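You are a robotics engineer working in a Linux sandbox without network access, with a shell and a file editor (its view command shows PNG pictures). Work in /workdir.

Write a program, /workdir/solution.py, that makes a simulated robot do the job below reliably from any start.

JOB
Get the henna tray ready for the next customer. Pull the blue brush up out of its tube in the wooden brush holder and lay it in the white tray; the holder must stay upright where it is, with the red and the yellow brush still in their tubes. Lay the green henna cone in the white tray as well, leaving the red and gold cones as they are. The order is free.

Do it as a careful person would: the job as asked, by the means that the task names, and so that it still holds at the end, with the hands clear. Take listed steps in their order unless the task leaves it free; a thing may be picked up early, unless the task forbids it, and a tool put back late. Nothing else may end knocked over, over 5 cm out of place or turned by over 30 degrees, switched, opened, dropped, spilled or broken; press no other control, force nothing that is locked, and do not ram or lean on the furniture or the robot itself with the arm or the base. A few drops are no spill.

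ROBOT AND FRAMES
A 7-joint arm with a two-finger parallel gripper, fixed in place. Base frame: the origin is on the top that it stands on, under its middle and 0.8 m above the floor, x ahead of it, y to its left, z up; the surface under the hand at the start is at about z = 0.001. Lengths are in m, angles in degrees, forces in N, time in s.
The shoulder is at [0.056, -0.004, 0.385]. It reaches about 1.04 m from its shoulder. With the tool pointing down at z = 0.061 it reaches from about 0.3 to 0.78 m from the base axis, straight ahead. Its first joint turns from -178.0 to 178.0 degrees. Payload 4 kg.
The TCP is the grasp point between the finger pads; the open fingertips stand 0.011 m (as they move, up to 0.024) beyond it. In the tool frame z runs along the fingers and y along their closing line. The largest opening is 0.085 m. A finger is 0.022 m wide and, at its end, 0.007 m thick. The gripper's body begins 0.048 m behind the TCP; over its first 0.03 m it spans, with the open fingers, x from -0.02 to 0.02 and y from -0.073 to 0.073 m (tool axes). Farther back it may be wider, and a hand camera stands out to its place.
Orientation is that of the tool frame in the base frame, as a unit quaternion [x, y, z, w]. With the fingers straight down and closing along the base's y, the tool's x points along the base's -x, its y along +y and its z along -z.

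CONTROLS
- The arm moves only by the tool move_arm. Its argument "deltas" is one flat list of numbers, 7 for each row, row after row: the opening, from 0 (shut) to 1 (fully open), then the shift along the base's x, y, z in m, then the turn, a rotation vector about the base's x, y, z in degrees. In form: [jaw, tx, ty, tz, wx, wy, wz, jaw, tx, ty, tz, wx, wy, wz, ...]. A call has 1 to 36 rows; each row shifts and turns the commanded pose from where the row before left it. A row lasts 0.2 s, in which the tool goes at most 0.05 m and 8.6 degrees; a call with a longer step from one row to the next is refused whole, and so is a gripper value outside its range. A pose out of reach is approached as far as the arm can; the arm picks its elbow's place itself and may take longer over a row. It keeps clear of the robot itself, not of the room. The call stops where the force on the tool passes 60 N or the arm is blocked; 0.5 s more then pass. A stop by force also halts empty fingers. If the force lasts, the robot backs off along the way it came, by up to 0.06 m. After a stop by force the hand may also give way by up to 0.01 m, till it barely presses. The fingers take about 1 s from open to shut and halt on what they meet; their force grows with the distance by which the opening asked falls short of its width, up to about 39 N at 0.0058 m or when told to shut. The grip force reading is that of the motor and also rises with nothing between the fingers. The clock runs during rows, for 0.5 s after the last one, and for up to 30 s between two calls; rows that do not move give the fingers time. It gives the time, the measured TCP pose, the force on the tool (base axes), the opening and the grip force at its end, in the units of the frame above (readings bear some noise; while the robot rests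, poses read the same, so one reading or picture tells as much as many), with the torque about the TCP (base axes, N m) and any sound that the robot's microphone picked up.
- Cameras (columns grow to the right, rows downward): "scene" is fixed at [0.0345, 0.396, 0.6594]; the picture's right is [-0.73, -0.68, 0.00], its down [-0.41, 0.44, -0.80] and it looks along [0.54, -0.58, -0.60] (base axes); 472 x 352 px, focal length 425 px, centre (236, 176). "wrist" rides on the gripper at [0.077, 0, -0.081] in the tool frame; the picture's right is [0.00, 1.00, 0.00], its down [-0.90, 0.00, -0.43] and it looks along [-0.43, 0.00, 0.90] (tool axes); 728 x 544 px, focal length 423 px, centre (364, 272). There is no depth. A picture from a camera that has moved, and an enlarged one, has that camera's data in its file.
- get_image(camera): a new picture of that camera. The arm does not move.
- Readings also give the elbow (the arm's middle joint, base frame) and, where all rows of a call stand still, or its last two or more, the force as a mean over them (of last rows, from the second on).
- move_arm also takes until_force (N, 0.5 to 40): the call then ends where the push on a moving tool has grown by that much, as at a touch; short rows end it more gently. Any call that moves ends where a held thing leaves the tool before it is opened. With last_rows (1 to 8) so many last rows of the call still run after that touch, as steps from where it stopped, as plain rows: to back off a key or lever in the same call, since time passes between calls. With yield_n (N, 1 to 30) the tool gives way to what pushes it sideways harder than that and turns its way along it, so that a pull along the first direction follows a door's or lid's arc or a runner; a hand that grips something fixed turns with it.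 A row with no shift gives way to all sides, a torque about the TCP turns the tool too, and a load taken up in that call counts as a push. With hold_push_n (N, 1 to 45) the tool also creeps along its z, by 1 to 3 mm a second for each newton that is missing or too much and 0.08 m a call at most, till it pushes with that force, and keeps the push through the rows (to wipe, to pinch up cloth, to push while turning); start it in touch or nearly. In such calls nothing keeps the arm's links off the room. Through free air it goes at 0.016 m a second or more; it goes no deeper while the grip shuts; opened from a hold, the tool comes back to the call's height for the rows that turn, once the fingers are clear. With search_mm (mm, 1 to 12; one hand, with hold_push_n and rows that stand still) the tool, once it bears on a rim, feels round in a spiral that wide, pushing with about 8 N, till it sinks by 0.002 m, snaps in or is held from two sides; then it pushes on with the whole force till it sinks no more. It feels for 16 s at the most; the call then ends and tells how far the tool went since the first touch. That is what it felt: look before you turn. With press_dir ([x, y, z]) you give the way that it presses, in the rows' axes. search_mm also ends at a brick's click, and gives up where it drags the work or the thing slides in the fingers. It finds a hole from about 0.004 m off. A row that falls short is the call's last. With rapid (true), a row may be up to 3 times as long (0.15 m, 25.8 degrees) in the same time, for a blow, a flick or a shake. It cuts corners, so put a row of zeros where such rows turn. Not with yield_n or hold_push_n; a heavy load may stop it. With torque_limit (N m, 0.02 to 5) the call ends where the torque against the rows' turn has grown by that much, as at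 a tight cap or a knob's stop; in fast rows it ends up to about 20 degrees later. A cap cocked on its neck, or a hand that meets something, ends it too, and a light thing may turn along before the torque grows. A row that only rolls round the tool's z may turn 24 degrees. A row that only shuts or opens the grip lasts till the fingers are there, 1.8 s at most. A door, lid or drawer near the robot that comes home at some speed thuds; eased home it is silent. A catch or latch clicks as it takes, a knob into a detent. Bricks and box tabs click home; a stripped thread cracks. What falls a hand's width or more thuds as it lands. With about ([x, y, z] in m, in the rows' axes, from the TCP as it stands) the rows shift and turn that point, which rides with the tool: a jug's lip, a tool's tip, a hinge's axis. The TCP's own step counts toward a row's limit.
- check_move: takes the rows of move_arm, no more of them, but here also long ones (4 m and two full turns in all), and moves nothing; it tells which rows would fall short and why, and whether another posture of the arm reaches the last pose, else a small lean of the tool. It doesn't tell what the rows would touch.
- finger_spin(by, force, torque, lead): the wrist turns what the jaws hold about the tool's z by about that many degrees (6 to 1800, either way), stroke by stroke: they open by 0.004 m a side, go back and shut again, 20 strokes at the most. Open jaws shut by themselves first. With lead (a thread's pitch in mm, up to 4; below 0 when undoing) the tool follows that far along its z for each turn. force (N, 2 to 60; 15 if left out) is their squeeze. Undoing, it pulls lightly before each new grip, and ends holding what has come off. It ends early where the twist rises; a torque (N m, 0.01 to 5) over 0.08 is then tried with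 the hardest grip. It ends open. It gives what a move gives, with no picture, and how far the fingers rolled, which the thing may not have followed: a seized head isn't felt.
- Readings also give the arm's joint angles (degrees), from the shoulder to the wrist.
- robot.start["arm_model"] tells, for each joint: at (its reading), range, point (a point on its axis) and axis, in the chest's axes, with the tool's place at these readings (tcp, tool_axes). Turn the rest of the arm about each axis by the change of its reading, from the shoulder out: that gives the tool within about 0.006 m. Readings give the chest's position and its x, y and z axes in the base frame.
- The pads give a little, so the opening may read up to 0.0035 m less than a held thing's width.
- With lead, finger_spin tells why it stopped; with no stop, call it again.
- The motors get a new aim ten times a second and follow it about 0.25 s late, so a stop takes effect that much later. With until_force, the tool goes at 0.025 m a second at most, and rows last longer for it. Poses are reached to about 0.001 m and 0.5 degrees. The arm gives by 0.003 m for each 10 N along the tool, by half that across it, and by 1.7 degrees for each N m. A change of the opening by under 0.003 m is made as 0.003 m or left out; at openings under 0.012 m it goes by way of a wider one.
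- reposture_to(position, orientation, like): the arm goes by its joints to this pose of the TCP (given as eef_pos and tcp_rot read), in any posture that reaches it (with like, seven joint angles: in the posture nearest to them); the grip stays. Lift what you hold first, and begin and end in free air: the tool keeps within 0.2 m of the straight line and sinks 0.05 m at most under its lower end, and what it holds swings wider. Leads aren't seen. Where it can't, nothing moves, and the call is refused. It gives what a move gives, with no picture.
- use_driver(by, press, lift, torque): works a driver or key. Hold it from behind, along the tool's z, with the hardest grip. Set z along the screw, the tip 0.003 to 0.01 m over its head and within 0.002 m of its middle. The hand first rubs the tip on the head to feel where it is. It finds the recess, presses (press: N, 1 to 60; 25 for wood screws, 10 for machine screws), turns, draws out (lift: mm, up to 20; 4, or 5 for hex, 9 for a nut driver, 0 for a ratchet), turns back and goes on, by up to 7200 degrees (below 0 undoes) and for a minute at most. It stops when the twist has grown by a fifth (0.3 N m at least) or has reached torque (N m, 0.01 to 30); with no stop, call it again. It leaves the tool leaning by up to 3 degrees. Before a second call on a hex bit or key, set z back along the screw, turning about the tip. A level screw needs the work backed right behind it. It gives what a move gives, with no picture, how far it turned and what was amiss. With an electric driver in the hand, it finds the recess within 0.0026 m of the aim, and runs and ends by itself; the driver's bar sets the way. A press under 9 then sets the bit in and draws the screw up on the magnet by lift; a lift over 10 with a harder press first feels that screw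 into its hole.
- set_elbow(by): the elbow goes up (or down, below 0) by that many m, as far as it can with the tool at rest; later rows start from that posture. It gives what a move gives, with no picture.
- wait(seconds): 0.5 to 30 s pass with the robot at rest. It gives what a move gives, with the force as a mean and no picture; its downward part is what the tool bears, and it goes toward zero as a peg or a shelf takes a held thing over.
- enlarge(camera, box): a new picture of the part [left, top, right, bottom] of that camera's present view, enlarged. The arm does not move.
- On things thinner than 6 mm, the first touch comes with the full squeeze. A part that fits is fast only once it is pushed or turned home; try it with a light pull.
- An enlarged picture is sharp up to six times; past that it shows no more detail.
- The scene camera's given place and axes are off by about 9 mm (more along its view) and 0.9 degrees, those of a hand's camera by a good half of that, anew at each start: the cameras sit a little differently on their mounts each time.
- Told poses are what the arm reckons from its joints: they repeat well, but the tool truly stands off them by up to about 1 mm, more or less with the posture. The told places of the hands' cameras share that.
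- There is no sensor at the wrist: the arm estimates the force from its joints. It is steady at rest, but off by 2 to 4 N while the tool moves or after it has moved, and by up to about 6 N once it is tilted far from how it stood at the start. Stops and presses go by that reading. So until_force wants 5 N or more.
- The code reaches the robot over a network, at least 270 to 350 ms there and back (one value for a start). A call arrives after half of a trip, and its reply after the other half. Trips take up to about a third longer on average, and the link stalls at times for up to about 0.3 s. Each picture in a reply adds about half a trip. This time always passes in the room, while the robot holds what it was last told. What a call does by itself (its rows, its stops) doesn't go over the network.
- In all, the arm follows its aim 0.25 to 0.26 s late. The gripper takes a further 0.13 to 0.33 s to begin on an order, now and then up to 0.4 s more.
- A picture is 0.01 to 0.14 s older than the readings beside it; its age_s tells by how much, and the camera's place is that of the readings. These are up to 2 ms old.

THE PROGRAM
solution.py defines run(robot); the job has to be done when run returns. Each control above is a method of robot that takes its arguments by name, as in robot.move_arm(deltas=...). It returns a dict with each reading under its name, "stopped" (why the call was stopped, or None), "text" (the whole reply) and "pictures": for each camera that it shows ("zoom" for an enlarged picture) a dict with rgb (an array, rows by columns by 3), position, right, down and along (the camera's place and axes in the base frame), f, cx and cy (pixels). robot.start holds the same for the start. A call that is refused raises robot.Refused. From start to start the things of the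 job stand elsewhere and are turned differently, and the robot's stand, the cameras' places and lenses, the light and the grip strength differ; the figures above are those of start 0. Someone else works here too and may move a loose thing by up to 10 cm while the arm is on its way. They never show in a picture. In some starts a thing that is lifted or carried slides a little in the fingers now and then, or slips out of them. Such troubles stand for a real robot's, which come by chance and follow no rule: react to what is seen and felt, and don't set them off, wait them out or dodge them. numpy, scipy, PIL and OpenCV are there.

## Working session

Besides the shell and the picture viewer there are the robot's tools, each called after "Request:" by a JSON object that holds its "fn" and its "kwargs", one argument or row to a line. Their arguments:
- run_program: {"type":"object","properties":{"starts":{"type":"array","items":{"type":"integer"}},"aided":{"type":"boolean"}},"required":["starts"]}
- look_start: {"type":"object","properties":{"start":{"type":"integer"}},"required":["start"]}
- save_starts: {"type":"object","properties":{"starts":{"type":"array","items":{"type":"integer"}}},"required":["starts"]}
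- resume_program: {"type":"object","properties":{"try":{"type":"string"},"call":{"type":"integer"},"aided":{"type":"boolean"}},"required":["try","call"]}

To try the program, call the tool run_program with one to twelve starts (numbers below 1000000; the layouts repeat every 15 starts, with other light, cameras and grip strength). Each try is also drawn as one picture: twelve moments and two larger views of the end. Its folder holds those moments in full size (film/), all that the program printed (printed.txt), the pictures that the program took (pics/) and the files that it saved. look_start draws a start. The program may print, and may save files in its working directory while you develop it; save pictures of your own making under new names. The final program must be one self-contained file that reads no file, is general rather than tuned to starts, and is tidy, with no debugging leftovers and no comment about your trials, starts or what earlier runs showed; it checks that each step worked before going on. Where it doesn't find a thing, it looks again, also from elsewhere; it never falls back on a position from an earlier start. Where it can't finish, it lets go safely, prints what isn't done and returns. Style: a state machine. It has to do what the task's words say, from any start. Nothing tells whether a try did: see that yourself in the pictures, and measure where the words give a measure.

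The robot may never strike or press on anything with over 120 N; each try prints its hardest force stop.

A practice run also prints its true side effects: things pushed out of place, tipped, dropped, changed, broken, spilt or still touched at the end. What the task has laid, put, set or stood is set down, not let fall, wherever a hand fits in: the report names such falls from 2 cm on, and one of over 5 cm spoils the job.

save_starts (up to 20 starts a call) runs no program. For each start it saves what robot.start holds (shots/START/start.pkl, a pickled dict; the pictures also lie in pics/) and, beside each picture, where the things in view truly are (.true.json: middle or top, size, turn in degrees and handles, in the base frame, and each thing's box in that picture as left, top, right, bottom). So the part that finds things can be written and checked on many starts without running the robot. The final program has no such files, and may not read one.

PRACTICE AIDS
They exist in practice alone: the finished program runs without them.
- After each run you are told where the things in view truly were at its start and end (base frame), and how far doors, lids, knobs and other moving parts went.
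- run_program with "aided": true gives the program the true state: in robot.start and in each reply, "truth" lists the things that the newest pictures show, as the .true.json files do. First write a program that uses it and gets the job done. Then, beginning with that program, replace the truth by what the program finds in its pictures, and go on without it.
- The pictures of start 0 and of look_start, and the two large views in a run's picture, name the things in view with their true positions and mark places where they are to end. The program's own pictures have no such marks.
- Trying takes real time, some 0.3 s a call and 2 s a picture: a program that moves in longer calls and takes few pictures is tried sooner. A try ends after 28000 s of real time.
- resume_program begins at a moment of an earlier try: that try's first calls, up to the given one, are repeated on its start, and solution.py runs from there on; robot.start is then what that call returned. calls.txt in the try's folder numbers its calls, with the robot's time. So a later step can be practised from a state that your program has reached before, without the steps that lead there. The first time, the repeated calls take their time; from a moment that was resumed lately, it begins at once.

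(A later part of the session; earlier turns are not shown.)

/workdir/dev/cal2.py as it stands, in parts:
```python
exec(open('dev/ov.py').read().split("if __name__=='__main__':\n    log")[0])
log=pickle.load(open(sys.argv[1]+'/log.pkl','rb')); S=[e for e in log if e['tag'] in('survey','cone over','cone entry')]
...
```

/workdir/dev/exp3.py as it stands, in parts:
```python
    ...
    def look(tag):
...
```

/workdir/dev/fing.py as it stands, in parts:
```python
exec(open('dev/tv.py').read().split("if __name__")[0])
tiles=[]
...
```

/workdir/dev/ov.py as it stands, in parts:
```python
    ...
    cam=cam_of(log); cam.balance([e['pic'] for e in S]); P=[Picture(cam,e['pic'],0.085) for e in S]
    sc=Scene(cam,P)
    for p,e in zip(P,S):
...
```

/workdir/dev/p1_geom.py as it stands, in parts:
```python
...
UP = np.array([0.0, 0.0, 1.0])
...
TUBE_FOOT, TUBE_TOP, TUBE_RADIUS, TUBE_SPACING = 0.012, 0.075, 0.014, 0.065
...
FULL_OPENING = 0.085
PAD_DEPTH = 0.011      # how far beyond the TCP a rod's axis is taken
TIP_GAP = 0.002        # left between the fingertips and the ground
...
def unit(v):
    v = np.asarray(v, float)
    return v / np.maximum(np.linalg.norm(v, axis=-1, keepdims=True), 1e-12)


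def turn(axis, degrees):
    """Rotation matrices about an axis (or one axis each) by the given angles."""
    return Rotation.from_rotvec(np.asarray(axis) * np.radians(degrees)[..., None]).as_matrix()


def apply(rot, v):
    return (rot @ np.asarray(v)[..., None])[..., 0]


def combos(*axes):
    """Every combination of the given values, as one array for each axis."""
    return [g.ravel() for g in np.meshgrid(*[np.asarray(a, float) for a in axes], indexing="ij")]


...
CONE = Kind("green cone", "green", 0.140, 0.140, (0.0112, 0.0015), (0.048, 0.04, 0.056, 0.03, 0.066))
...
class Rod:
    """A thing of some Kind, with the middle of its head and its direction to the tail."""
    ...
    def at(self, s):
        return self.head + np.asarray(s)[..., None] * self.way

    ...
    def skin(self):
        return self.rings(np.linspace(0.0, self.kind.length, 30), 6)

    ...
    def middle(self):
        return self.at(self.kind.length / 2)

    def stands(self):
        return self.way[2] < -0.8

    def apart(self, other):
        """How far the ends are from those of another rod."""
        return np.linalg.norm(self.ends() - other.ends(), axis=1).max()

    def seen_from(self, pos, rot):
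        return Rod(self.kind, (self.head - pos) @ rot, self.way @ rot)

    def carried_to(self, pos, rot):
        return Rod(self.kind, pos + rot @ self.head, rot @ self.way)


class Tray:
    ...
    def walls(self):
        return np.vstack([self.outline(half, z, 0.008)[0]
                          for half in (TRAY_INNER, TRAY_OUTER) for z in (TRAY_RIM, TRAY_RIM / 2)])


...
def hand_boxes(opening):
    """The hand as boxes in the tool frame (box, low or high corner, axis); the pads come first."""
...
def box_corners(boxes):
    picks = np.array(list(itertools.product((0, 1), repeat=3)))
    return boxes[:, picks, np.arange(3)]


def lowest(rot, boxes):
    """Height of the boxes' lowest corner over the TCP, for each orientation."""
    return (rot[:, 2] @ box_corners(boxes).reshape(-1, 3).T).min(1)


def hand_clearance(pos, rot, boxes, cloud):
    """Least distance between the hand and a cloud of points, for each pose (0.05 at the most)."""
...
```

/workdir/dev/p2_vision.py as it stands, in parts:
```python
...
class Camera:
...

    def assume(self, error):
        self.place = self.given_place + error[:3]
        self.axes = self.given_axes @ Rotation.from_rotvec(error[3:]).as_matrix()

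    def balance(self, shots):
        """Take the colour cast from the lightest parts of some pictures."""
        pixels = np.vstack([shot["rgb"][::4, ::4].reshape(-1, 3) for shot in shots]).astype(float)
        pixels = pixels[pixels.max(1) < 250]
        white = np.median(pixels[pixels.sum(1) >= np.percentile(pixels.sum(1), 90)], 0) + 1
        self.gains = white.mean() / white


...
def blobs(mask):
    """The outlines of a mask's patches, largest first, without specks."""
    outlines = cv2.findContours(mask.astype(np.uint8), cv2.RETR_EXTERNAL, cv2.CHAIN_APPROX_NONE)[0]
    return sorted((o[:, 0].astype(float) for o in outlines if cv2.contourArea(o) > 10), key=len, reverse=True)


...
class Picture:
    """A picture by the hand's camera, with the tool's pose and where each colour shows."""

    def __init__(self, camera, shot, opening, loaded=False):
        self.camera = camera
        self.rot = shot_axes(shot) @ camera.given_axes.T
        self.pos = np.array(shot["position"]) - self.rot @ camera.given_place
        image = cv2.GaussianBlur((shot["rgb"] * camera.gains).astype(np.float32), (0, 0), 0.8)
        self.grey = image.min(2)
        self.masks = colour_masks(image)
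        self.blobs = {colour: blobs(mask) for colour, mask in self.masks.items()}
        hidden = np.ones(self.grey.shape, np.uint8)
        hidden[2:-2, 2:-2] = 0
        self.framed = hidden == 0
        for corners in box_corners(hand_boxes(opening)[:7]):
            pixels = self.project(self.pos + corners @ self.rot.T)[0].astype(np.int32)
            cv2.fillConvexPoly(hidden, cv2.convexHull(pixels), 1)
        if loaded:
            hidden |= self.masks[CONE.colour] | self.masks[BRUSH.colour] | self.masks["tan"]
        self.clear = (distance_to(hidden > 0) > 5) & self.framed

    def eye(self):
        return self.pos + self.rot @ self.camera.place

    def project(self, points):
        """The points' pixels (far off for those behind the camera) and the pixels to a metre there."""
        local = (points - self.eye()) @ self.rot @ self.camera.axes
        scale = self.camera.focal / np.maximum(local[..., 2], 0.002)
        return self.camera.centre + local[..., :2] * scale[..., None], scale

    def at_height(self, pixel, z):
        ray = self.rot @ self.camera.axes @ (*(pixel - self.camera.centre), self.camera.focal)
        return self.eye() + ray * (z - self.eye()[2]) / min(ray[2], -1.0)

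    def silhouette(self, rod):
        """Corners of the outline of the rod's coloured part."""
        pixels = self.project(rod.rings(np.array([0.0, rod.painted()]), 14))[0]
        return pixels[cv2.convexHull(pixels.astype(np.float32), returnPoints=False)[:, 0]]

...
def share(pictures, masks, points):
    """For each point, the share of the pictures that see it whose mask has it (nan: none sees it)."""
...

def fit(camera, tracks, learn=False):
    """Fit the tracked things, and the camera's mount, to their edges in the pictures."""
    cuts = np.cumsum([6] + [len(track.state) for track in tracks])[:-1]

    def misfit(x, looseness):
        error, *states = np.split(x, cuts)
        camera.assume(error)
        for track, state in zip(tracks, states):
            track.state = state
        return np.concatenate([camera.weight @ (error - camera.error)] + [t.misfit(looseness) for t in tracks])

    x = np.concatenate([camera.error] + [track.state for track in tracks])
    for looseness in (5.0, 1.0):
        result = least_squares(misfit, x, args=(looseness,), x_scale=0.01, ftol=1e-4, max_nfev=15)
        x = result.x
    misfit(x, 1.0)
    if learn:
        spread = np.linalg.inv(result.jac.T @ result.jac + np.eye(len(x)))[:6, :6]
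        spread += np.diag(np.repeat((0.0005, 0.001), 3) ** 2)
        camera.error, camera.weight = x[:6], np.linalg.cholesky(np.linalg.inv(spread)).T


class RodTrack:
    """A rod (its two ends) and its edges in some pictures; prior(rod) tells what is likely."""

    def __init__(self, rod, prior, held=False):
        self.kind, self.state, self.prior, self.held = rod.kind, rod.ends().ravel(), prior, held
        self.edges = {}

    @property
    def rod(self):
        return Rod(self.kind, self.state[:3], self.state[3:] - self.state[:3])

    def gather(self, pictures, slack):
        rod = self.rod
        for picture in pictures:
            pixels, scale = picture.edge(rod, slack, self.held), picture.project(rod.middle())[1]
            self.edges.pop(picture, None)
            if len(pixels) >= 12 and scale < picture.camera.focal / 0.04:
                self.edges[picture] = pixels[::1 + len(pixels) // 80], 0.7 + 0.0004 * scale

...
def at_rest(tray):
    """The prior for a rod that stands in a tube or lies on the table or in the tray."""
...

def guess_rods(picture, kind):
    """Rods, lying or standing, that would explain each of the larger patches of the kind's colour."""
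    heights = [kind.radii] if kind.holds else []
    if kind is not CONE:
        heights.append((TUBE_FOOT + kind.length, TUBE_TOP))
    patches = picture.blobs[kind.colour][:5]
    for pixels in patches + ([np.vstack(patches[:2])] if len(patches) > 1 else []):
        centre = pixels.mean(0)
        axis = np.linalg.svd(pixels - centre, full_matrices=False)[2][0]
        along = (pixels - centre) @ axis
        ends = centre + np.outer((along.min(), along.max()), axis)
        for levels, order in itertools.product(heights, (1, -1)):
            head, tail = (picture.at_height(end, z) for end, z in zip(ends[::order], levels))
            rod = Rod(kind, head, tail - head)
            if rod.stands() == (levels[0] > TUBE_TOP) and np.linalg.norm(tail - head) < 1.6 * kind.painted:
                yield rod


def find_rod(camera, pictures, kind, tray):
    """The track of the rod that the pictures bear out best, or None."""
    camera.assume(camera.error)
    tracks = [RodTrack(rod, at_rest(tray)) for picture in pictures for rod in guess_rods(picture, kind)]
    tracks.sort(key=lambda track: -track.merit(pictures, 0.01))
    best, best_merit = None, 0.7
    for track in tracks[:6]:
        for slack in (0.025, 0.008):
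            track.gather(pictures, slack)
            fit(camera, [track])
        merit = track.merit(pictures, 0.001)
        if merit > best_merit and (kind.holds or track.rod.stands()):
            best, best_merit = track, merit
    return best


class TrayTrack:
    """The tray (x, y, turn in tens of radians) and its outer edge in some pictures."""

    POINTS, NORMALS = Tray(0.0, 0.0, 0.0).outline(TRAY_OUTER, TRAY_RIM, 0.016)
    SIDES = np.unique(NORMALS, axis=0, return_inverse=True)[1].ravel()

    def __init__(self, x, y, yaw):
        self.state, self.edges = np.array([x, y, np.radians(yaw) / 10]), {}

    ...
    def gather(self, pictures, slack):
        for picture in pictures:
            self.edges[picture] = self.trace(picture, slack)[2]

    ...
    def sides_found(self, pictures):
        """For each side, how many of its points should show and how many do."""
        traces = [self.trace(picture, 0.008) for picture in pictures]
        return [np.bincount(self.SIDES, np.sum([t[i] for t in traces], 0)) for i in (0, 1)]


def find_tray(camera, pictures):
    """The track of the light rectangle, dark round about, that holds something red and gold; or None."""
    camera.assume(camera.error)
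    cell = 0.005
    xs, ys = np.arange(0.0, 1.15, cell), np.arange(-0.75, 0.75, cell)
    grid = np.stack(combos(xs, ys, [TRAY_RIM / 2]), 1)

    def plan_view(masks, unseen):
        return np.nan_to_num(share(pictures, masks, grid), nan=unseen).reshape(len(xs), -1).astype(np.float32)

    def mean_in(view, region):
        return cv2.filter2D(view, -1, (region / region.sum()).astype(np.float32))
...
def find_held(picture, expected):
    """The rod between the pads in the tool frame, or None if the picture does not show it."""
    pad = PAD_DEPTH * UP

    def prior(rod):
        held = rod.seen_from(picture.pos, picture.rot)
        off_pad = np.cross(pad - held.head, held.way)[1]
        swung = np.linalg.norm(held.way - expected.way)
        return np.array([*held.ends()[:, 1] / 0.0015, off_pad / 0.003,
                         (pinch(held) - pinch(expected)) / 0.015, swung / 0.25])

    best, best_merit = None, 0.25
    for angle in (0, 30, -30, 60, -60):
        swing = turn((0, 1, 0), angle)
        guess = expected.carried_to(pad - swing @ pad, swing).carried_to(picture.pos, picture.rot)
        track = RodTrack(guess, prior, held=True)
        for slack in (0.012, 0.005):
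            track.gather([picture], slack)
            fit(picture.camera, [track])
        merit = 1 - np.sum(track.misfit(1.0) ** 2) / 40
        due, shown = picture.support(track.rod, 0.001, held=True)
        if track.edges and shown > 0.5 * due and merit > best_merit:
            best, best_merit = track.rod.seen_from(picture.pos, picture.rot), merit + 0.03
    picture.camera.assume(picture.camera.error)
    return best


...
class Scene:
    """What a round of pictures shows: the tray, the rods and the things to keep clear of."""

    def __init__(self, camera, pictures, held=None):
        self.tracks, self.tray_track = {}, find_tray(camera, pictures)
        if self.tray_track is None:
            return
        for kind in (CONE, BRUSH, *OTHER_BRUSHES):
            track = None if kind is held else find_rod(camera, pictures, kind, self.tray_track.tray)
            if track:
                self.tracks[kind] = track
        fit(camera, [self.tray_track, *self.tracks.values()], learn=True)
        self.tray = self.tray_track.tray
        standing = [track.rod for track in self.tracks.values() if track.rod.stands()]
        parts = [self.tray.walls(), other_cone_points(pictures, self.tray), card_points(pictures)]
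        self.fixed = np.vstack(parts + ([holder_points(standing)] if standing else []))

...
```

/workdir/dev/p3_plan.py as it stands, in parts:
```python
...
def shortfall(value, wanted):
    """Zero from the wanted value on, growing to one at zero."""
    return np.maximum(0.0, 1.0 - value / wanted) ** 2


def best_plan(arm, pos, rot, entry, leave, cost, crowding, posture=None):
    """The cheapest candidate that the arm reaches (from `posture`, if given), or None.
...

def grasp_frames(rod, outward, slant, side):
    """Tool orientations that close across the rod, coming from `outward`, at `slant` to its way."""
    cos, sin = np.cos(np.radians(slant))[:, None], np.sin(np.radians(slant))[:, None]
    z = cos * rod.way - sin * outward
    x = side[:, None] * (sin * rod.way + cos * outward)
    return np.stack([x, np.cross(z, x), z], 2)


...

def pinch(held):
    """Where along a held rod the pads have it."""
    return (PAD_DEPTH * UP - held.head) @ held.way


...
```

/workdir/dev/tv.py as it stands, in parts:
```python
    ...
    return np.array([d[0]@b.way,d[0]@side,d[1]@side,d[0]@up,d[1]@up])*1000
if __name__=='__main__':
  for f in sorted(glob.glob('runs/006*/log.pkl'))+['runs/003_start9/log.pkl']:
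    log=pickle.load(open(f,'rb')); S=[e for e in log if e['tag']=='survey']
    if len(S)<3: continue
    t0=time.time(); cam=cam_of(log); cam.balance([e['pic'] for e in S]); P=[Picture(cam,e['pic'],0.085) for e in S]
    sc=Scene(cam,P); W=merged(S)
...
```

View /workdir/dev/sheet.png

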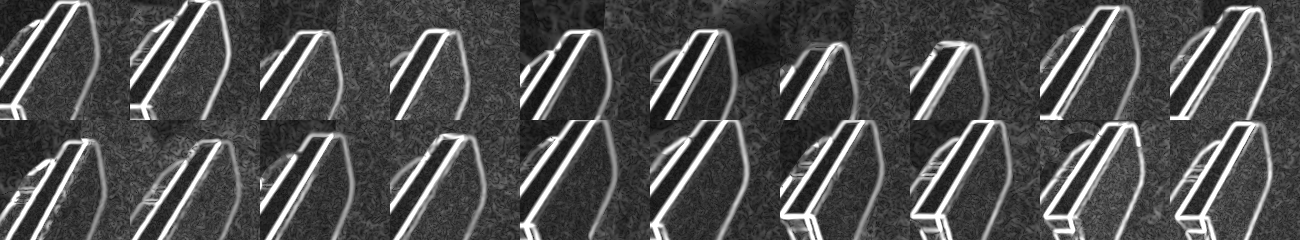

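```bash
cd /workdir; python - <<'EOF'
s=open('dev/p2_vision.py').read()
s=s.replace('''        self.pos = np.array(shot["position"]) - self.rot @ camera.given_place
''','''        self.pos = np.array(shot["position"]) - self.rot @ camera.given_place
        self.assume(np.zeros(3))
''')
s=s.replace('''    def eye(self):
        return self.pos + self.rot @ self.camera.place

''','''    def assume(self, error):
        """Place the camera, with the arm truly turned a little from its told pose."""
        self.eye = self.pos + self.rot @ self.camera.place
        self.axes = self.rot @ self.camera.axes @ Rotation.from_rotvec(error).as_matrix()

''')
s=s.replace("(points - self.eye()) @ self.rot @ self.camera.axes","(points - self.eye) @ self.axes")
s=s.replace("ray = self.rot @ self.camera.axes @ (","ray = self.axes @ (")
s=s.replace(".eye()",".eye")
old=s[s.index("def fit(camera"):s.index("class RodTrack")]
new='''def fit(camera, tracks, learn=False):
    """Fit the tracked things to their edges, along with the errors of the mount and of each pose."""
    pictures = list(dict.fromkeys(picture for track in tracks for picture in track.edges))
    cuts = np.cumsum([6, 3 * len(pictures)] + [len(track.state) for track in tracks])[:-1]

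    def misfit(x, looseness):
        mount, poses, *states = np.split(x, cuts)
        camera.assume(mount)
        for picture, error in zip(pictures, poses.reshape(-1, 3)):
            picture.assume(error)
        for track, state in zip(tracks, states):
            track.state = state
        priors = [camera.weight @ (mount - camera.error), poses / 0.003]
        return np.concatenate(priors + [track.misfit(looseness) for track in tracks])

    x = np.concatenate([camera.error, np.zeros(3 * len(pictures))] + [track.state for track in tracks])
    for looseness in (5.0, 1.0):
        result = least_squares(misfit, x, args=(looseness,), x_scale=0.01, ftol=1e-3, max_nfev=12)
        x = result.x
    misfit(x, 1.0)
    if learn:
        spread = np.linalg.inv(result.jac.T @ result.jac + np.eye(len(x)))[:6, :6]
        spread += np.diag(np.repeat((0.0004, 0.001), 3) ** 2)
        camera.error, camera.weight = x[:6], np.linalg.cholesky(np.linalg.inv(spread)).T


class FingerTrack:
    """The column midway between the open fingers, from the edges that several pictures share."""

    def __init__(self, camera, shots):
        self.camera, self.state, self.edges = camera, np.zeros(0), {}
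        levels = [np.log(10 + cv2.GaussianBlur(shot["rgb"].astype(np.float32), (0, 0), 1.5)) for shot in shots]
        shared = np.min([np.linalg.norm(np.dstack(np.gradient(a, axis=(0, 1))), axis=2) for a in levels], 0) ** 0.5
        u, v = self.pixel((0.0, -FULL_OPENING / 2 - 0.004, 0.0)).astype(int)
        left, right = shared[v - 70:v + 50, u - 60:u + 70], shared[v - 80:v + 60, ::-1][:, u - 130:u + 140]
        _, self.likeness, _, (column, _) = cv2.minMaxLoc(cv2.matchTemplate(right, left, cv2.TM_CCOEFF_NORMED))
        self.middle = (shared.shape[1] - 1 + 70 - column) / 2

    def pixel(self, point):
        local = (point - self.camera.place) @ self.camera.axes
        return self.camera.centre + self.camera.focal * local[:2] / local[2]

    def misfit(self, looseness):
        return [(self.pixel(np.zeros(3))[0] - self.middle) / 1.5 * (self.likeness > 0.45)]


'''
s=s.replace(old,new)
s=s.replace('''    camera.assume(camera.error)
    tracks = [RodTrack''','''    tracks = [RodTrack''')
s=s.replace('''    camera.assume(camera.error)
    cell = 0.005''','''    cell = 0.005''')
s=s.replace('''    picture.camera.assume(picture.camera.error)
    return best''','''    return best''')
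s=s.replace('''        self.assume(np.zeros(3))
        image''','''        camera.assume(camera.error)
        self.assume(np.zeros(3))
        image''')
old=s[s.index("def find_rod"):s.index("class TrayTrack")]
new='''def find_rod(camera, pictures, kind, tray_track):
    """The track of the rod that the pictures bear out best, or None."""
    fit(camera, [tray_track])
    prior = at_rest(tray_track.tray)
    tracks = [RodTrack(rod, prior) for picture in pictures for rod in guess_rods(picture, kind)]
    tracks.sort(key=lambda track: -track.merit(pictures, 0.01))
    for track in tracks[:5]:
        track.gather(pictures, 0.025)
    best, best_merit = None, 0.7
    for track in tracks[:5]:
        fit(camera, [track])
        track.gather(pictures, 0.008)
        fit(camera, [track])
        merit = track.merit(pictures, 0.001)
        if merit > best_merit and (kind.holds or track.rod.stands()):
            best, best_merit = track, merit
    return best


'''
s=s.replace(old,new).replace("find_rod(camera, pictures, kind, self.tray_track.tray)","find_rod(camera, pictures, kind, self.tray_track)")
open('dev/p2_vision.py','w').write(s)
s=open('dev/tv.py').read()
s=s.replace("cam.balance([e['pic'] for e in S]); P=","cam.balance([e['pic'] for e in S]); fit(cam,[FingerTrack(cam,[e['pic'] for e in S])],True); P=")
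s+='''            if e['tag'] in (n+' up',n+' lay entry',n+' lay',n+' carried') and e['cam']=='wrist' and e['w']>0.004:
                t0=time.time(); p=Picture(cam,e['pic'],e['w']); ex=EXP.get(n)
                h=find_held(p,ex)
                tt=[t for t in e['truth'] if t['name']==('henna cone' if n=='cone' else 'blue dye brush')]
                print('    ',e['tag'],'%.1fs'%(time.time()-t0),None if h is None else ('s %.3f (%.3f) ang %.1f (%.1f) centre err'%(pinch(h),pinch(ex),np.degrees(np.arctan2(h.way[0],h.way[2])),np.degrees(np.arctan2(ex.way[0],ex.way[2]))),(h.carried_to(p.pos,p.rot).middle()-tt[0]['centre'])*1000 if tt else '',tt and tt[0].get('tilt'),round(np.degrees(np.arccos(abs(h.carried_to(p.pos,p.rot).way[2]))),1)))
            if e['tag']==n+' entry':
                rod=sc.tracks[k].rod; EXP[n]=rod.seen_from(e['pos']+(0.09 if n=='cone' else 0.07)*e['rot'][:,2],e['rot'])
'''
s=s.replace("if __name__","EXP={}\nif __name__")
open('dev/tv.py','w').write(s)
EOF
python dev/tv.py | grep -v over
```

```text
runs/006_start0/log.pkl 7.3s mount [-2.7 -0.6 -3.  -4.6 -3.6 -2.9] sd [2.7 0.8 2.1 4.3 3.  6.4]
  tray [ 2.  -1.8] 0.3 [array([18., 43., 56., 34.]), array([12., 21., 56., 20.])] ['green', 'blue', 'red', 'yellow'] 1890
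   cone [-0.1 -1.7 -1.8  2.1  0.8] 2.76
   brush [ 2.1 -1.5 -2.8  0.1  3.8] 2.91
     cone entry [ 0.7 -0.2 -0.5  1.  -0.2] [1.0, 1.0] [1.0, 1.0]
     cone up 0.5s ('s 0.116 (0.056) ang -87.0 (-79.8) centre err', array([-0.1, -0.2, -0.1]), 2, np.float64(86.5))
     cone lay entry 0.6s ('s 0.117 (0.056) ang -88.5 (-79.8) centre err', array([ 0. , -2. , -0.3]), 2, np.float64(85.4))
     cone lay 0.6s ('s 0.114 (0.056) ang -88.6 (-79.8) centre err', array([ 0.6,  0.5, -0.4]), 2, np.float64(85.5))
     brush entry [ 1.5 -1.1 -2.9  2.6  7.5] [1.0, 1.0] [1.0, 1.0]
     brush up 0.5s ('s 0.045 (0.044) ang 58.4 (56.7) centre err', array([-0.3, -0.6,  0.5]), 7, np.float64(10.4))
     brush lay entry 0.5s ('s 0.044 (0.044) ang 57.9 (56.7) centre err', array([-0.4, -0.2,  0.9]), 80, np.float64(83.2))
     brush lay 0.5s ('s 0.043 (0.044) ang 58.8 (56.7) centre err', array([ 0.7, -1.1, -1. ]), 84, np.float64(84.4))
runs/006_start1/log.pkl 7.7s mount [  4.    3.4   1.2   7.1 -10.1   0.1] sd [3.  0.8 2.3 4.4 3.1 6.6]
  tray [ 2.3 -1.3] -0.3 [array([23., 56., 62., 36.]), array([ 4., 35., 62., 35.])] ['green', 'blue', 'red', 'yellow'] 1906
   cone [-0.9  2.3  1.2  1.3  0.1] 2.66
   brush [ 0.3 -1.1 -2.6 -2.8  0.7] 3.0
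     cone entry [ 2.1  2.6  1.1  1.5 -0.2] [1.0, 1.0] [1.0, 0.96]
     cone up 0.4s ('s 0.036 (0.047) ang -77.6 (-79.2) centre err', array([ 1.8, -1.6,  1.2]), 1, np.float64(83.8))
runs/006_start10/log.pkl 6.6s mount [ 1.9  2.   0.   0.2 -3.7  8. ] sd [2.2 0.8 1.9 3.7 3.  5.4]
  tray [0.3 0.5] 0.4 [array([27., 63., 55., 36.]), array([27., 63., 55., 36.])] ['green', 'blue', 'red', 'yellow'] 2104
   cone [0.2 2.1 2.7 1.6 0.2] 2.91
   brush [ 1.7  0.6 -3.4  1.1  5.1] 2.38
     cone entry [ 0.6 -0.5  0.3  1.6 -0.2] [0.88, 0.88] [0.88, 0.88]
runs/006_start11/log.pkl 6.8s mount [-1.   0.4  8.3  2.4  0.3  2.6] sd [2.8 0.8 2.1 4.2 2.8 6.8]
  tray [-1.7  0.7] -0.3 [array([22., 54., 56., 36.]), array([19., 39., 56., 23.])] ['green', 'blue', 'red', 'yellow'] 1752
   cone [0.4 1.6 2.3 2.5 0.4] 2.81
   brush [-0.3  1.7  1.4  1.7  1.4] 2.74
     cone entry [0.2 1.1 1.1 2.3 0.4] [1.0, 1.0] [1.0, 1.0]
runs/006_start12/log.pkl 6.8s mount [-1.1 -1.7 -0.6 -3.9  0.5 -1.5] sd [2.5 0.8 2.  3.8 2.8 6.4]
  tray [2.1 1.8] -0.3 [array([20., 54., 62., 36.]), array([16., 43., 62., 36.])] ['green', 'blue', 'red', 'yellow'] 2041
   cone [ 2.3  1.4 -0.2  1.4  0.9] 2.91
   brush [ 1.  -0.3 -1.7 -2.  -0.7] 2.68
     cone entry [2.1 1.3 0.  1.  0.4] [0.83, 0.83] [0.83, 0.83]
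runs/006_start2/log.pkl 7.2s mount [ 3.  -2.4 -3.4  5.8  1.7 -1.1] sd [2.5 0.8 2.3 3.9 2.8 6.2]
  tray [-2.3  1. ] 0.1 [array([25., 37., 63., 31.]), array([25., 35., 63.,  0.])] ['green', 'blue', 'red', 'yellow'] 1965
   cone [ 1.6 -1.4 -2.7  2.3  0.1] 2.81
   brush [ 1.5  0.4 -1.9  1.6  3. ] 2.69
     cone entry [ 1.1 -0.3 -1.6  2.2  0. ] [1.0, 1.0] [1.0, 0.96]
     cone up 0.5s ('s 0.033 (0.040) ang 58.4 (89.4) centre err', array([ 3.5,  3.9, -0.3]), 28, np.float64(54.9))
runs/006_start3/log.pkl 7.5s mount [-1.8 -1.4  1.8 -5.3  0.3 -5.3] sd [2.4 0.8 1.9 3.8 2.9 6. ]
  tray [-0.3 -0.4] -0.1 [array([27., 63., 63., 36.]), array([27., 60., 63., 32.])] ['green', 'blue', 'red', 'yellow'] 2077
   cone [ 1.8 -2.  -0.4  1.6  0.8] 2.91
   brush [ 1.6  0.6 -1.4 -1.6 -0.3] 2.25
     cone entry [ 2.2 -0.8  0.2  2.   0.6] [0.83, 0.83] [0.83, 0.83]
runs/006_start5/log.pkl 7.1s mount [-2.4 -1.1 -2.3 -0.3 -2.6  3.2] sd [2.8 0.8 2.3 4.5 3.1 6.5]
  tray [2.1 2.2] 0.1 [array([24., 58., 47., 36.]), array([ 3., 57., 44., 36.])] ['green', 'blue', 'red', 'yellow'] 1868
   cone [-0.7 -0.1 -0.5  1.4  0.1] 2.62
   brush [ 1.2  1.1 -0.3 -2.3  1.5] 2.62
     cone entry [ 0.4 -1.4 -1.8  1.1  0. ] [1.0, 1.0] [0.96, 0.96]
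runs/006_start7/log.pkl 7.0s mount [-0.6  0.9 -6.4 -3.7 -4.5  1.5] sd [2.8 0.8 2.4 4.3 3.1 6.3]
  tray [0.9 1.7] 0.4 [array([18., 59., 46., 36.]), array([ 0., 50., 42., 36.])] ['green', 'blue', 'red', 'yellow'] 1916
   cone [0.1 1.  0.3 1.9 0.9] 2.81
   brush [ 2.7  0.4 -1.9  1.4  3.5] 2.94
     cone entry [2.1 0.6 0.4 1.1 0.9] [1.0, 1.0] [1.0, 0.96]
runs/003_start9/log.pkl 4.9s mount [ 3.5  1.2 -8.8  0.6 -4.3 -0.6] sd [2.9 0.8 2.  5.  3.8 5.7]
  tray [-1.6 -1.1] 0.1 [array([12., 40., 41., 23.]), array([ 5., 30., 40., 22.])] ['green', 'blue', 'red', 'yellow'] 2354
   cone [ 3.  -1.5  0.2  1.5  0.2] 2.04
   brush [ 1.5 -1.1 -1.1 -1.2  2.8] 2.0
     cone entry [ 2.4 -0.7  0.7  1.  -0.2] [1.0, 1.0] [1.0, 1.0]
     cone at [ 2.4 -0.5  0.8  0.5 -0.5] [0.77, 0.77] [0.77, 0.77]
     cone up 0.5s ('s 0.056 (0.038) ang -89.1 (-89.6) centre err', array([10.2, -9.3,  3.4]), 0, np.float64(85.4))
     cone carried 0.5s ('s 0.042 (0.038) ang -87.7 (-89.6) centre err', array([ 0.3, -0.9, -2.9]), 0, np.float64(83.7))
     cone lay entry 0.5s ('s 0.042 (0.038) ang -87.7 (-89.6) centre err', array([-0. , -0.6, -3.6]), 0, np.float64(83.7))
     cone lay 0.4s ('s 0.043 (0.038) ang -88.9 (-89.6) centre err', array([ 0.2, -0.2, -2.2]), 0, np.float64(84.9))
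     brush entry [ 2.1 -0.5 -0.6 -0.5  3.4] [1.0, 1.0] [1.0, 1.0]
     brush at [ 2.6  0.1 -0.5 -0.2  3.4] [1.0, 1.0] [1.0, 1.0]
     brush up 0.6s ('s 0.034 (0.036) ang 43.8 (43.9) centre err', array([ 0.3, -0.3, -1.7]), 8, np.float64(8.5))
     brush carried 0.4s ('s 0.034 (0.036) ang 43.8 (43.9) centre err', array([ 0.5, -2.2, -0.8]), 86, np.float64(84.8))
     brush lay entry 0.6s ('s 0.034 (0.036) ang 43.4 (43.9) centre err', array([ 0.6, -2.5,  0.1]), 85, np.float64(84.1))
     brush lay 0.4s ('s 0.034 (0.036) ang 43.9 (43.9) centre err', array([ 1.1, -2.5, -0.5]), 86, np.float64(85.1))
```

```bash
cd /workdir; python - <<'EOF'
s=open('dev/p3_plan.py').read()
old=s[s.index("def grasp_frames"):s.index("def pinch(")]
new='''def grasp_frames(way, outward, slant, side):
    """Tool orientations that close across a rod, coming from `outward`, at `slant` to its way."""
    cos, sin = np.cos(np.radians(slant))[:, None], np.sin(np.radians(slant))[:, None]
    z = cos * way - sin * outward
    x = side[:, None] * (sin * way + cos * outward)
    return np.stack([x, np.cross(z, x), z], 2)


def standing_grasps(rod):
    """Held aslant near its top, a brush can be laid flat with the hand above the tray's walls."""
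    s, around, slant, side = combos((0.045, 0.035, 0.025), np.arange(0, 360, 7.5), np.arange(20, 61, 5), (1, -1))
    outward = apply(turn(rod.way, around), unit(np.cross(rod.way, (0.0, 1.0, 0.0))))
    rot = grasp_frames(rod.way, outward, slant, side)
    pos = rod.at(s) - PAD_DEPTH * rot[:, :, 2]
    cost = ((0.045 - s) / 0.015) ** 2 + ((60 - slant) / 28) ** 2 + (side < 0) * shortfall(slant - 20, 35)
    leave = (TUBE_TOP + 0.025 - rod.ends()[1, 2]) * unit(UP - rod.way)
    return pos, rot, pos - 0.07 * rot[:, :, 2], np.tile(leave, (len(pos), 1)), cost


def lying_grasps(rod, ground):
    """Grasps from above, best with the fingers upright and their tips well below the rod's axis."""
    kind, level = rod.kind, unit(rod.way * (1, 1, 0))
    hold, roll, pitch, side = combos(range(len(kind.holds)), (0, 6, -6, 12, -12, 20, -20),
                                     (0, 5, -5, 10, -10, 20, -20, 30, -30), (1, -1))
    s = np.array(kind.holds)[hold.astype(int)]
    outward = apply(turn(level, roll), UP)
    rot = grasp_frames(level, outward, 90 + pitch, side)
    pos = rod.at(s) - PAD_DEPTH * rot[:, :, 2]
    pads = hand_boxes(2 * kind.radii[0])[:2]
    lack = np.maximum(0.0, ground + TIP_GAP - pos[:, 2] - lowest(rot, pads))
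    pos = pos + outward * (lack / outward[:, 2])[:, None]
    # A tapering rod meets only the pads' edges on its thick side, any other one their lower edges.
    edges = np.array([(x, 0.0, pads[0, 1, 2]) for x in pads[0, :, 0]])
    tips = pos[:, None] + edges @ rot.transpose(0, 2, 1)
    along = (tips - rod.head) @ rod.way
    depth = ((rod.at(along) - tips) * outward[:, None]).sum(2)
    overlap = depth[np.arange(len(pos)), along.argmin(1)] if kind.radii[0] > kind.radii[1] else depth.max(1)
    cost = 0.25 * hold + (roll / 7) ** 2 + np.abs(pitch) / 5 + 3 * shortfall(overlap, 0.005)
    cost[overlap < 0.002] = np.inf
    return pos, rot, pos + 0.09 * outward, np.tile(0.06 * UP, (len(pos), 1)), cost


def plan_grasp(arm, rod, opening, cloud, ground):
    """How to take a rod that stands in its tube, or lies on ground of the given height."""
    pos, rot, entry, leave, cost = standing_grasps(rod) if rod.stands() else lying_grasps(rod, ground)
    boxes = hand_boxes(opening)
    cost[pos[:, 2] + lowest(rot, boxes[6:]) < ground + 0.012] = np.inf
    cloud = cloud[np.linalg.norm(cloud - rod.middle(), axis=1) < 0.4]
    own = rod.skin()

    def crowding(picks):
        back = (entry - pos)[picks]
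        gap = np.min([hand_clearance(pos[picks] + shift, rot[picks], boxes, cloud)
                      for shift in (0.0, back / 3, back * 2 / 3, back, leave[picks] / 4)], 0)
        free = hand_clearance(pos[picks], rot[picks], boxes[6:], own) > 0.004
        return np.where((gap > 0.002) & free, 6 * shortfall(gap, 0.015), np.inf)

    return best_plan(arm, pos, rot, entry, leave, cost, crowding)


'''
s=s.replace(old,new)
open('dev/p3_plan.py','w').write(s)

s=open('dev/p2_vision.py').read()
s=s.replace("def __init__(self, camera, shot, opening, loaded=False):","def __init__(self, camera, shot, opening, load=None):")
old=s[s.index("        for corners in box_corners(hand_boxes(opening)[:7]):"):s.index("        self.clear = ")]
new='''        parts = list(box_corners(hand_boxes(opening)[:7])) + ([load.skin()] if load else [])
        for part in parts:
            pixels = self.project(self.pos + part @ self.rot.T)[0].astype(np.int32)
            cv2.fillConvexPoly(hidden, cv2.convexHull(pixels), 1)
'''
s=s.replace(old,new)
old=s[s.index("    def at_height(self"):s.index("    def silhouette")]
new='''    def rays(self, pixels):
        """Directions in which the pixels look."""
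        return unit(np.column_stack([pixels - self.camera.centre, [self.camera.focal] * len(pixels)]) @ self.axes.T)

'''
s=s.replace(old,new)
old=s[s.index("def guess_rods"):s.index("def find_rod")]
new='''def patch_ends(picture, colour):
    """The rays to both ends, either way round, of each of the larger patches of a colour."""
    patches = picture.blobs[colour][:4]
    for pixels in patches + ([np.vstack(patches[:2])] if len(patches) > 1 else []):
        centre = pixels.mean(0)
        axis = np.linalg.svd(pixels - centre, full_matrices=False)[2][0]
        along = (pixels - centre) @ axis
        rays = picture.rays(centre + np.outer((along.min(), along.max()), axis))
        yield from (rays, rays[::-1])


def guess_rods(pictures, kind):
    """Rods that would explain a patch: lying flat, standing, or where two pictures' rays meet."""
    sights = [(picture.eye, rays) for picture in pictures for rays in patch_ends(picture, kind.colour)]
    levels = [kind.radii] + ([] if kind is CONE else [(TUBE_FOOT + kind.length, TUBE_TOP)])
    ends = [eye + rays * ((z - eye[2]) / np.minimum(rays[:, 2], -0.01))[:, None]
            for (eye, rays), z in itertools.product(sights, np.array(levels))]
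    for (eye, rays), (other_eye, other_rays) in itertools.combinations(sights, 2):
        normal = np.cross(rays, other_rays)
        size = np.linalg.norm(normal, axis=1)
        if size.min() > 0.15 and np.abs(normal @ (other_eye - eye) / size).max() < 0.012:
            reach = (np.cross(other_eye - eye, other_rays) * normal).sum(1) / size ** 2
            ends.append(eye + rays * reach[:, None])
    return [Rod(kind, head, tail - head) for head, tail in ends
            if 0.3 < np.linalg.norm(tail - head) / kind.painted < 1.5 and -0.03 < min(head[2], tail[2]) < 0.12]


'''
s=s.replace(old,new)
s=s.replace("for picture in pictures for rod in guess_rods(picture, kind)]","for rod in guess_rods(pictures, kind)]")
s=s.replace('''    tracks.sort(key=lambda track: -track.merit(pictures, 0.01))
    for track in tracks[:5]:
        track.gather(pictures, 0.025)
    best, best_merit = None, 0.7
    for track in tracks[:5]:
''','''    tracks.sort(key=lambda track: -track.merit(pictures, 0.008))
    distinct = []
    for track in tracks:
        if len(distinct) < 4 and all(track.rod.apart(other.rod) > 0.025 for other in distinct):
            track.gather(pictures, 0.025)
            distinct.append(track)
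    best, best_merit = None, 0.7
    for track in distinct:
''')
s=s.replace('''    def __init__(self, camera, pictures, held=None):''','''    def __init__(self, camera, pictures, held, learn):''').replace("*self.tracks.values()], learn=True)","*self.tracks.values()], learn)")
open('dev/p2_vision.py','w').write(s)
s=open('dev/tv.py').read().replace("sc=Scene(cam,P)","sc=Scene(cam,P,None,True)")
s+='''            if e['tag']==n+' lay entry':
                p=Picture(cam,e['pic'],e['w'],EXP[n]); print('      tray sides',sc.tray_track.sides_found([p]))
'''
open('dev/tv.py','w').write(s)
s=open('dev/ov.py').read().replace("sc=Scene(cam,P)","sc=Scene(cam,P,None,True)"); open('dev/ov.py','w').write(s)
EOF
python dev/tv.py | grep -v 'over\|entry \|up \|lay ' | cut -c1-150; cat dev/t2.py
```

```text
runs/006_start0/log.pkl 6.3s mount [-2.3 -0.6 -3.2 -4.6 -3.6 -2.9] sd [2.8 0.8 2.2 4.3 3.  6.4]
  tray [ 2.3 -2. ] 0.3 [array([18., 43., 56., 34.]), array([12., 21., 56., 20.])] ['green', 'blue', 'red', 'yellow'] 1896
   cone [-0.4 -1.9 -2.   1.7  0.5] 2.76
   brush [121.6  -1.7  -1.6   0.4  -0. ] 2.91
      tray sides [array([0., 8., 9., 0.]), array([0., 3., 9., 0.])]
      tray sides [array([ 0., 11.,  9.,  3.]), array([0., 7., 9., 0.])]
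runs/006_start1/log.pkl 7.6s mount [  4.4   3.5   0.5   7.7 -10.9  -0.7] sd [3.  0.8 2.4 4.4 3.1 6.6]
  tray [ 2.9 -0.9] -0.2 [array([23., 56., 62., 36.]), array([ 4., 35., 62., 35.])] ['green', 'blue', 'red', 'yellow'] 1900
   cone [0.6 2.7 1.6 1.5 0.2] 2.72
   brush [119.5  -0.7  -0.4  -2.5  -3.3] 2.88
runs/006_start10/log.pkl 6.0s mount [ 1.9  2.   0.1  0.3 -3.6  8.3] sd [2.2 0.8 1.9 3.7 3.  5.4]
  tray [0.3 0.4] 0.3 [array([27., 63., 55., 36.]), array([27., 63., 55., 36.])] ['green', 'blue', 'red', 'yellow'] 2104
   cone [0.3 2.  2.6 1.6 0.2] 2.91
   brush [ 1.8  0.5 -3.5  1.   5. ] 2.38
runs/006_start11/log.pkl 5.8s mount [-1.   0.4  8.3  2.4  0.3  2.6] sd [2.8 0.8 2.1 4.2 2.8 6.8]
  tray [-1.7  0.7] -0.3 [array([22., 54., 56., 36.]), array([19., 39., 56., 23.])] ['green', 'blue', 'red', 'yellow'] 1752
   cone [0.4 1.6 2.3 2.5 0.4] 2.81
   brush [-0.3  1.7  1.4  1.7  1.4] 2.74
runs/006_start12/log.pkl 4.9s mount [-1.2 -1.7 -0.7 -3.5  0.5 -1.5] sd [2.5 0.8 2.  3.9 2.9 6.4]
  tray [2.2 1.7] -0.3 [array([20., 54., 61., 36.]), array([16., 44., 61., 36.])] ['green', 'blue', 'red', 'yellow'] 2041
   cone [ 2.4  1.5 -0.1  1.3  0.8] 2.91
   brush [120.    1.4  -1.7  -3.5  -0.6] 2.55
runs/006_start2/log.pkl 5.8s mount [ 3.  -2.4 -3.4  5.8  1.7 -1.1] sd [2.5 0.8 2.3 3.9 2.8 6.2]
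  tray [-2.3  1. ] 0.1 [array([25., 37., 63., 31.]), array([25., 35., 63.,  0.])] ['green', 'blue', 'red', 'yellow'] 1965
   cone [ 1.6 -1.4 -2.7  2.3  0.1] 2.81
   brush [ 1.5  0.4 -1.9  1.6  3. ] 2.69
runs/006_start3/log.pkl 6.0s mount [-1.7 -1.4  1.8 -5.5  0.3 -5.1] sd [2.4 0.8 1.9 3.8 2.9 6. ]
  tray [-0.3 -0.4] -0.1 [array([27., 63., 63., 36.]), array([27., 60., 63., 32.])] ['green', 'blue', 'red', 'yellow'] 2077
   cone [ 1.8 -2.1 -0.4  1.6  0.8] 2.91
   brush [ 1.6  0.5 -1.1 -1.6 -0.3] 2.25
runs/006_start5/log.pkl 5.8s mount [-2.  -1.1 -2.6 -0.5 -2.8  2.8] sd [2.9 0.8 2.5 4.5 3.1 6.5]
  tray [2.4 2.3] 0.1 [array([24., 58., 48., 36.]), array([ 4., 57., 45., 36.])] ['green', 'blue', 'red', 'yellow'] 1872
   cone [-0.9 -0.1 -0.4  1.2  0. ] 2.62
   brush [120.6   0.9   1.3  -1.7  -2.6] 2.84
runs/006_start7/log.pkl 6.2s mount [-0.7  0.9 -5.3 -3.7 -4.1  1. ] sd [2.8 0.8 2.6 4.3 3.1 6.3]
  tray [1.3 1.7] 0.4 [array([18., 59., 46., 36.]), array([ 0., 50., 42., 36.])] ['green', 'blue', 'red', 'yellow'] 1901
   cone [0.3 1.3 0.5 1.5 0.7] 2.81
   brush [124.   -0.2   0.2   1.4   1.2] 2.72
runs/003_start9/log.pkl 4.7s mount [ 3.6  1.2 -8.2  0.2 -4.1 -0.2] sd [3.  0.8 2.1 5.  3.8 5.7]
  tray [-1.7 -1.2] 0.1 [array([12., 40., 40., 22.]), array([ 5., 30., 40., 22.])] ['green', 'blue', 'red', 'yellow'] 2347
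   cone [ 2.8 -1.6  0.4  1.4  0.2] 2.01
   brush [123.6  -1.5  -0.5   1.   -1.6] 1.91
     cone at [ 2.3 -0.5  0.9  0.4 -0.6] [0.77, 0.77] [0.77, 0.77]
     cone carried 0.5s ('s 0.042 (0.038) ang -87.5 (-89.6) centre err', array([ 0.4, -1. , -3. ]), 0, np.float64(83.5))
      tray sides [array([ 0., 11., 10.,  0.]), array([ 0., 11., 10.,  0.])]
     brush at [124.2  -0.5   0.4   3.6  -2.2] [1.0, 0.92] [1.0, 0.92]
     brush carried 0.5s ('s 0.086 (0.086) ang -136.7 (-136.7) centre err', array([-9.8, 46. ,  3.8]), 86, np.float64(84.3))
      tray sides [array([ 0., 14., 16.,  0.]), array([ 0., 10., 16.,  0.])]
import sys,time,json,pickle
exec(open('p1_geom.py').read()); exec(open('p3_plan.py').read()); exec(open('truthworld.py').read())
np.set_printoptions(precision=3,suppress=True,linewidth=160)
for s in range(15):
    arm=Arm(pickle.load(open(f'../shots/{s}/start.pkl','rb')))
    W=truth_world(json.load(open(f'../shots/{s}/pics/000_scene.true.json'))['things'])
    cloud=W['cloud']; rods={'brush':W['brush'],'cone':W['cone']}
    for name in ('cone','brush'):
        rod=rods[name]; other=rods['brush' if name=='cone' else 'cone']
        cl=np.vstack([cloud,other.skin()])
        t=time.time(); G=[plan_grasp(arm,rod,cl,0.0)]; t1=time.time()-t
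        if not G: print(s,name,'NO GRASP'); continue
        g=G[0]; held=rod.seen_from(g.pos,g.rot)
        t=time.time(); L=[plan_laying(arm,held,0.012 if name=='brush' else 0.018,W['tray'],cl,name=='cone')]; t2=time.time()-t
        print(s,name,f'{t1:.1f}s c={g.cost:.2f} slant={np.degrees(np.arccos(held.way[2])):.0f} side={np.sign(held.way[0]):.0f} s={-held.head@held.way:.3f} gap={hand_clearance(g.pos[None],g.rot[None],hand_boxes(rod.kind.opening),cl)[0]:.3f}',g.posture.round(),end=' | ')
        if not L: print('NO LAY'); continue
        l=L[0]; r2=held.carried_to(l.pos,l.rot); rods[name]=r2
        print(f'{t2:.1f}s c={l.cost:.2f} z={r2.at((0,rod.kind.length))[:,2]} tilt={np.degrees(np.arccos(-l.rot[2,2])):.0f}',l.posture.round())
```

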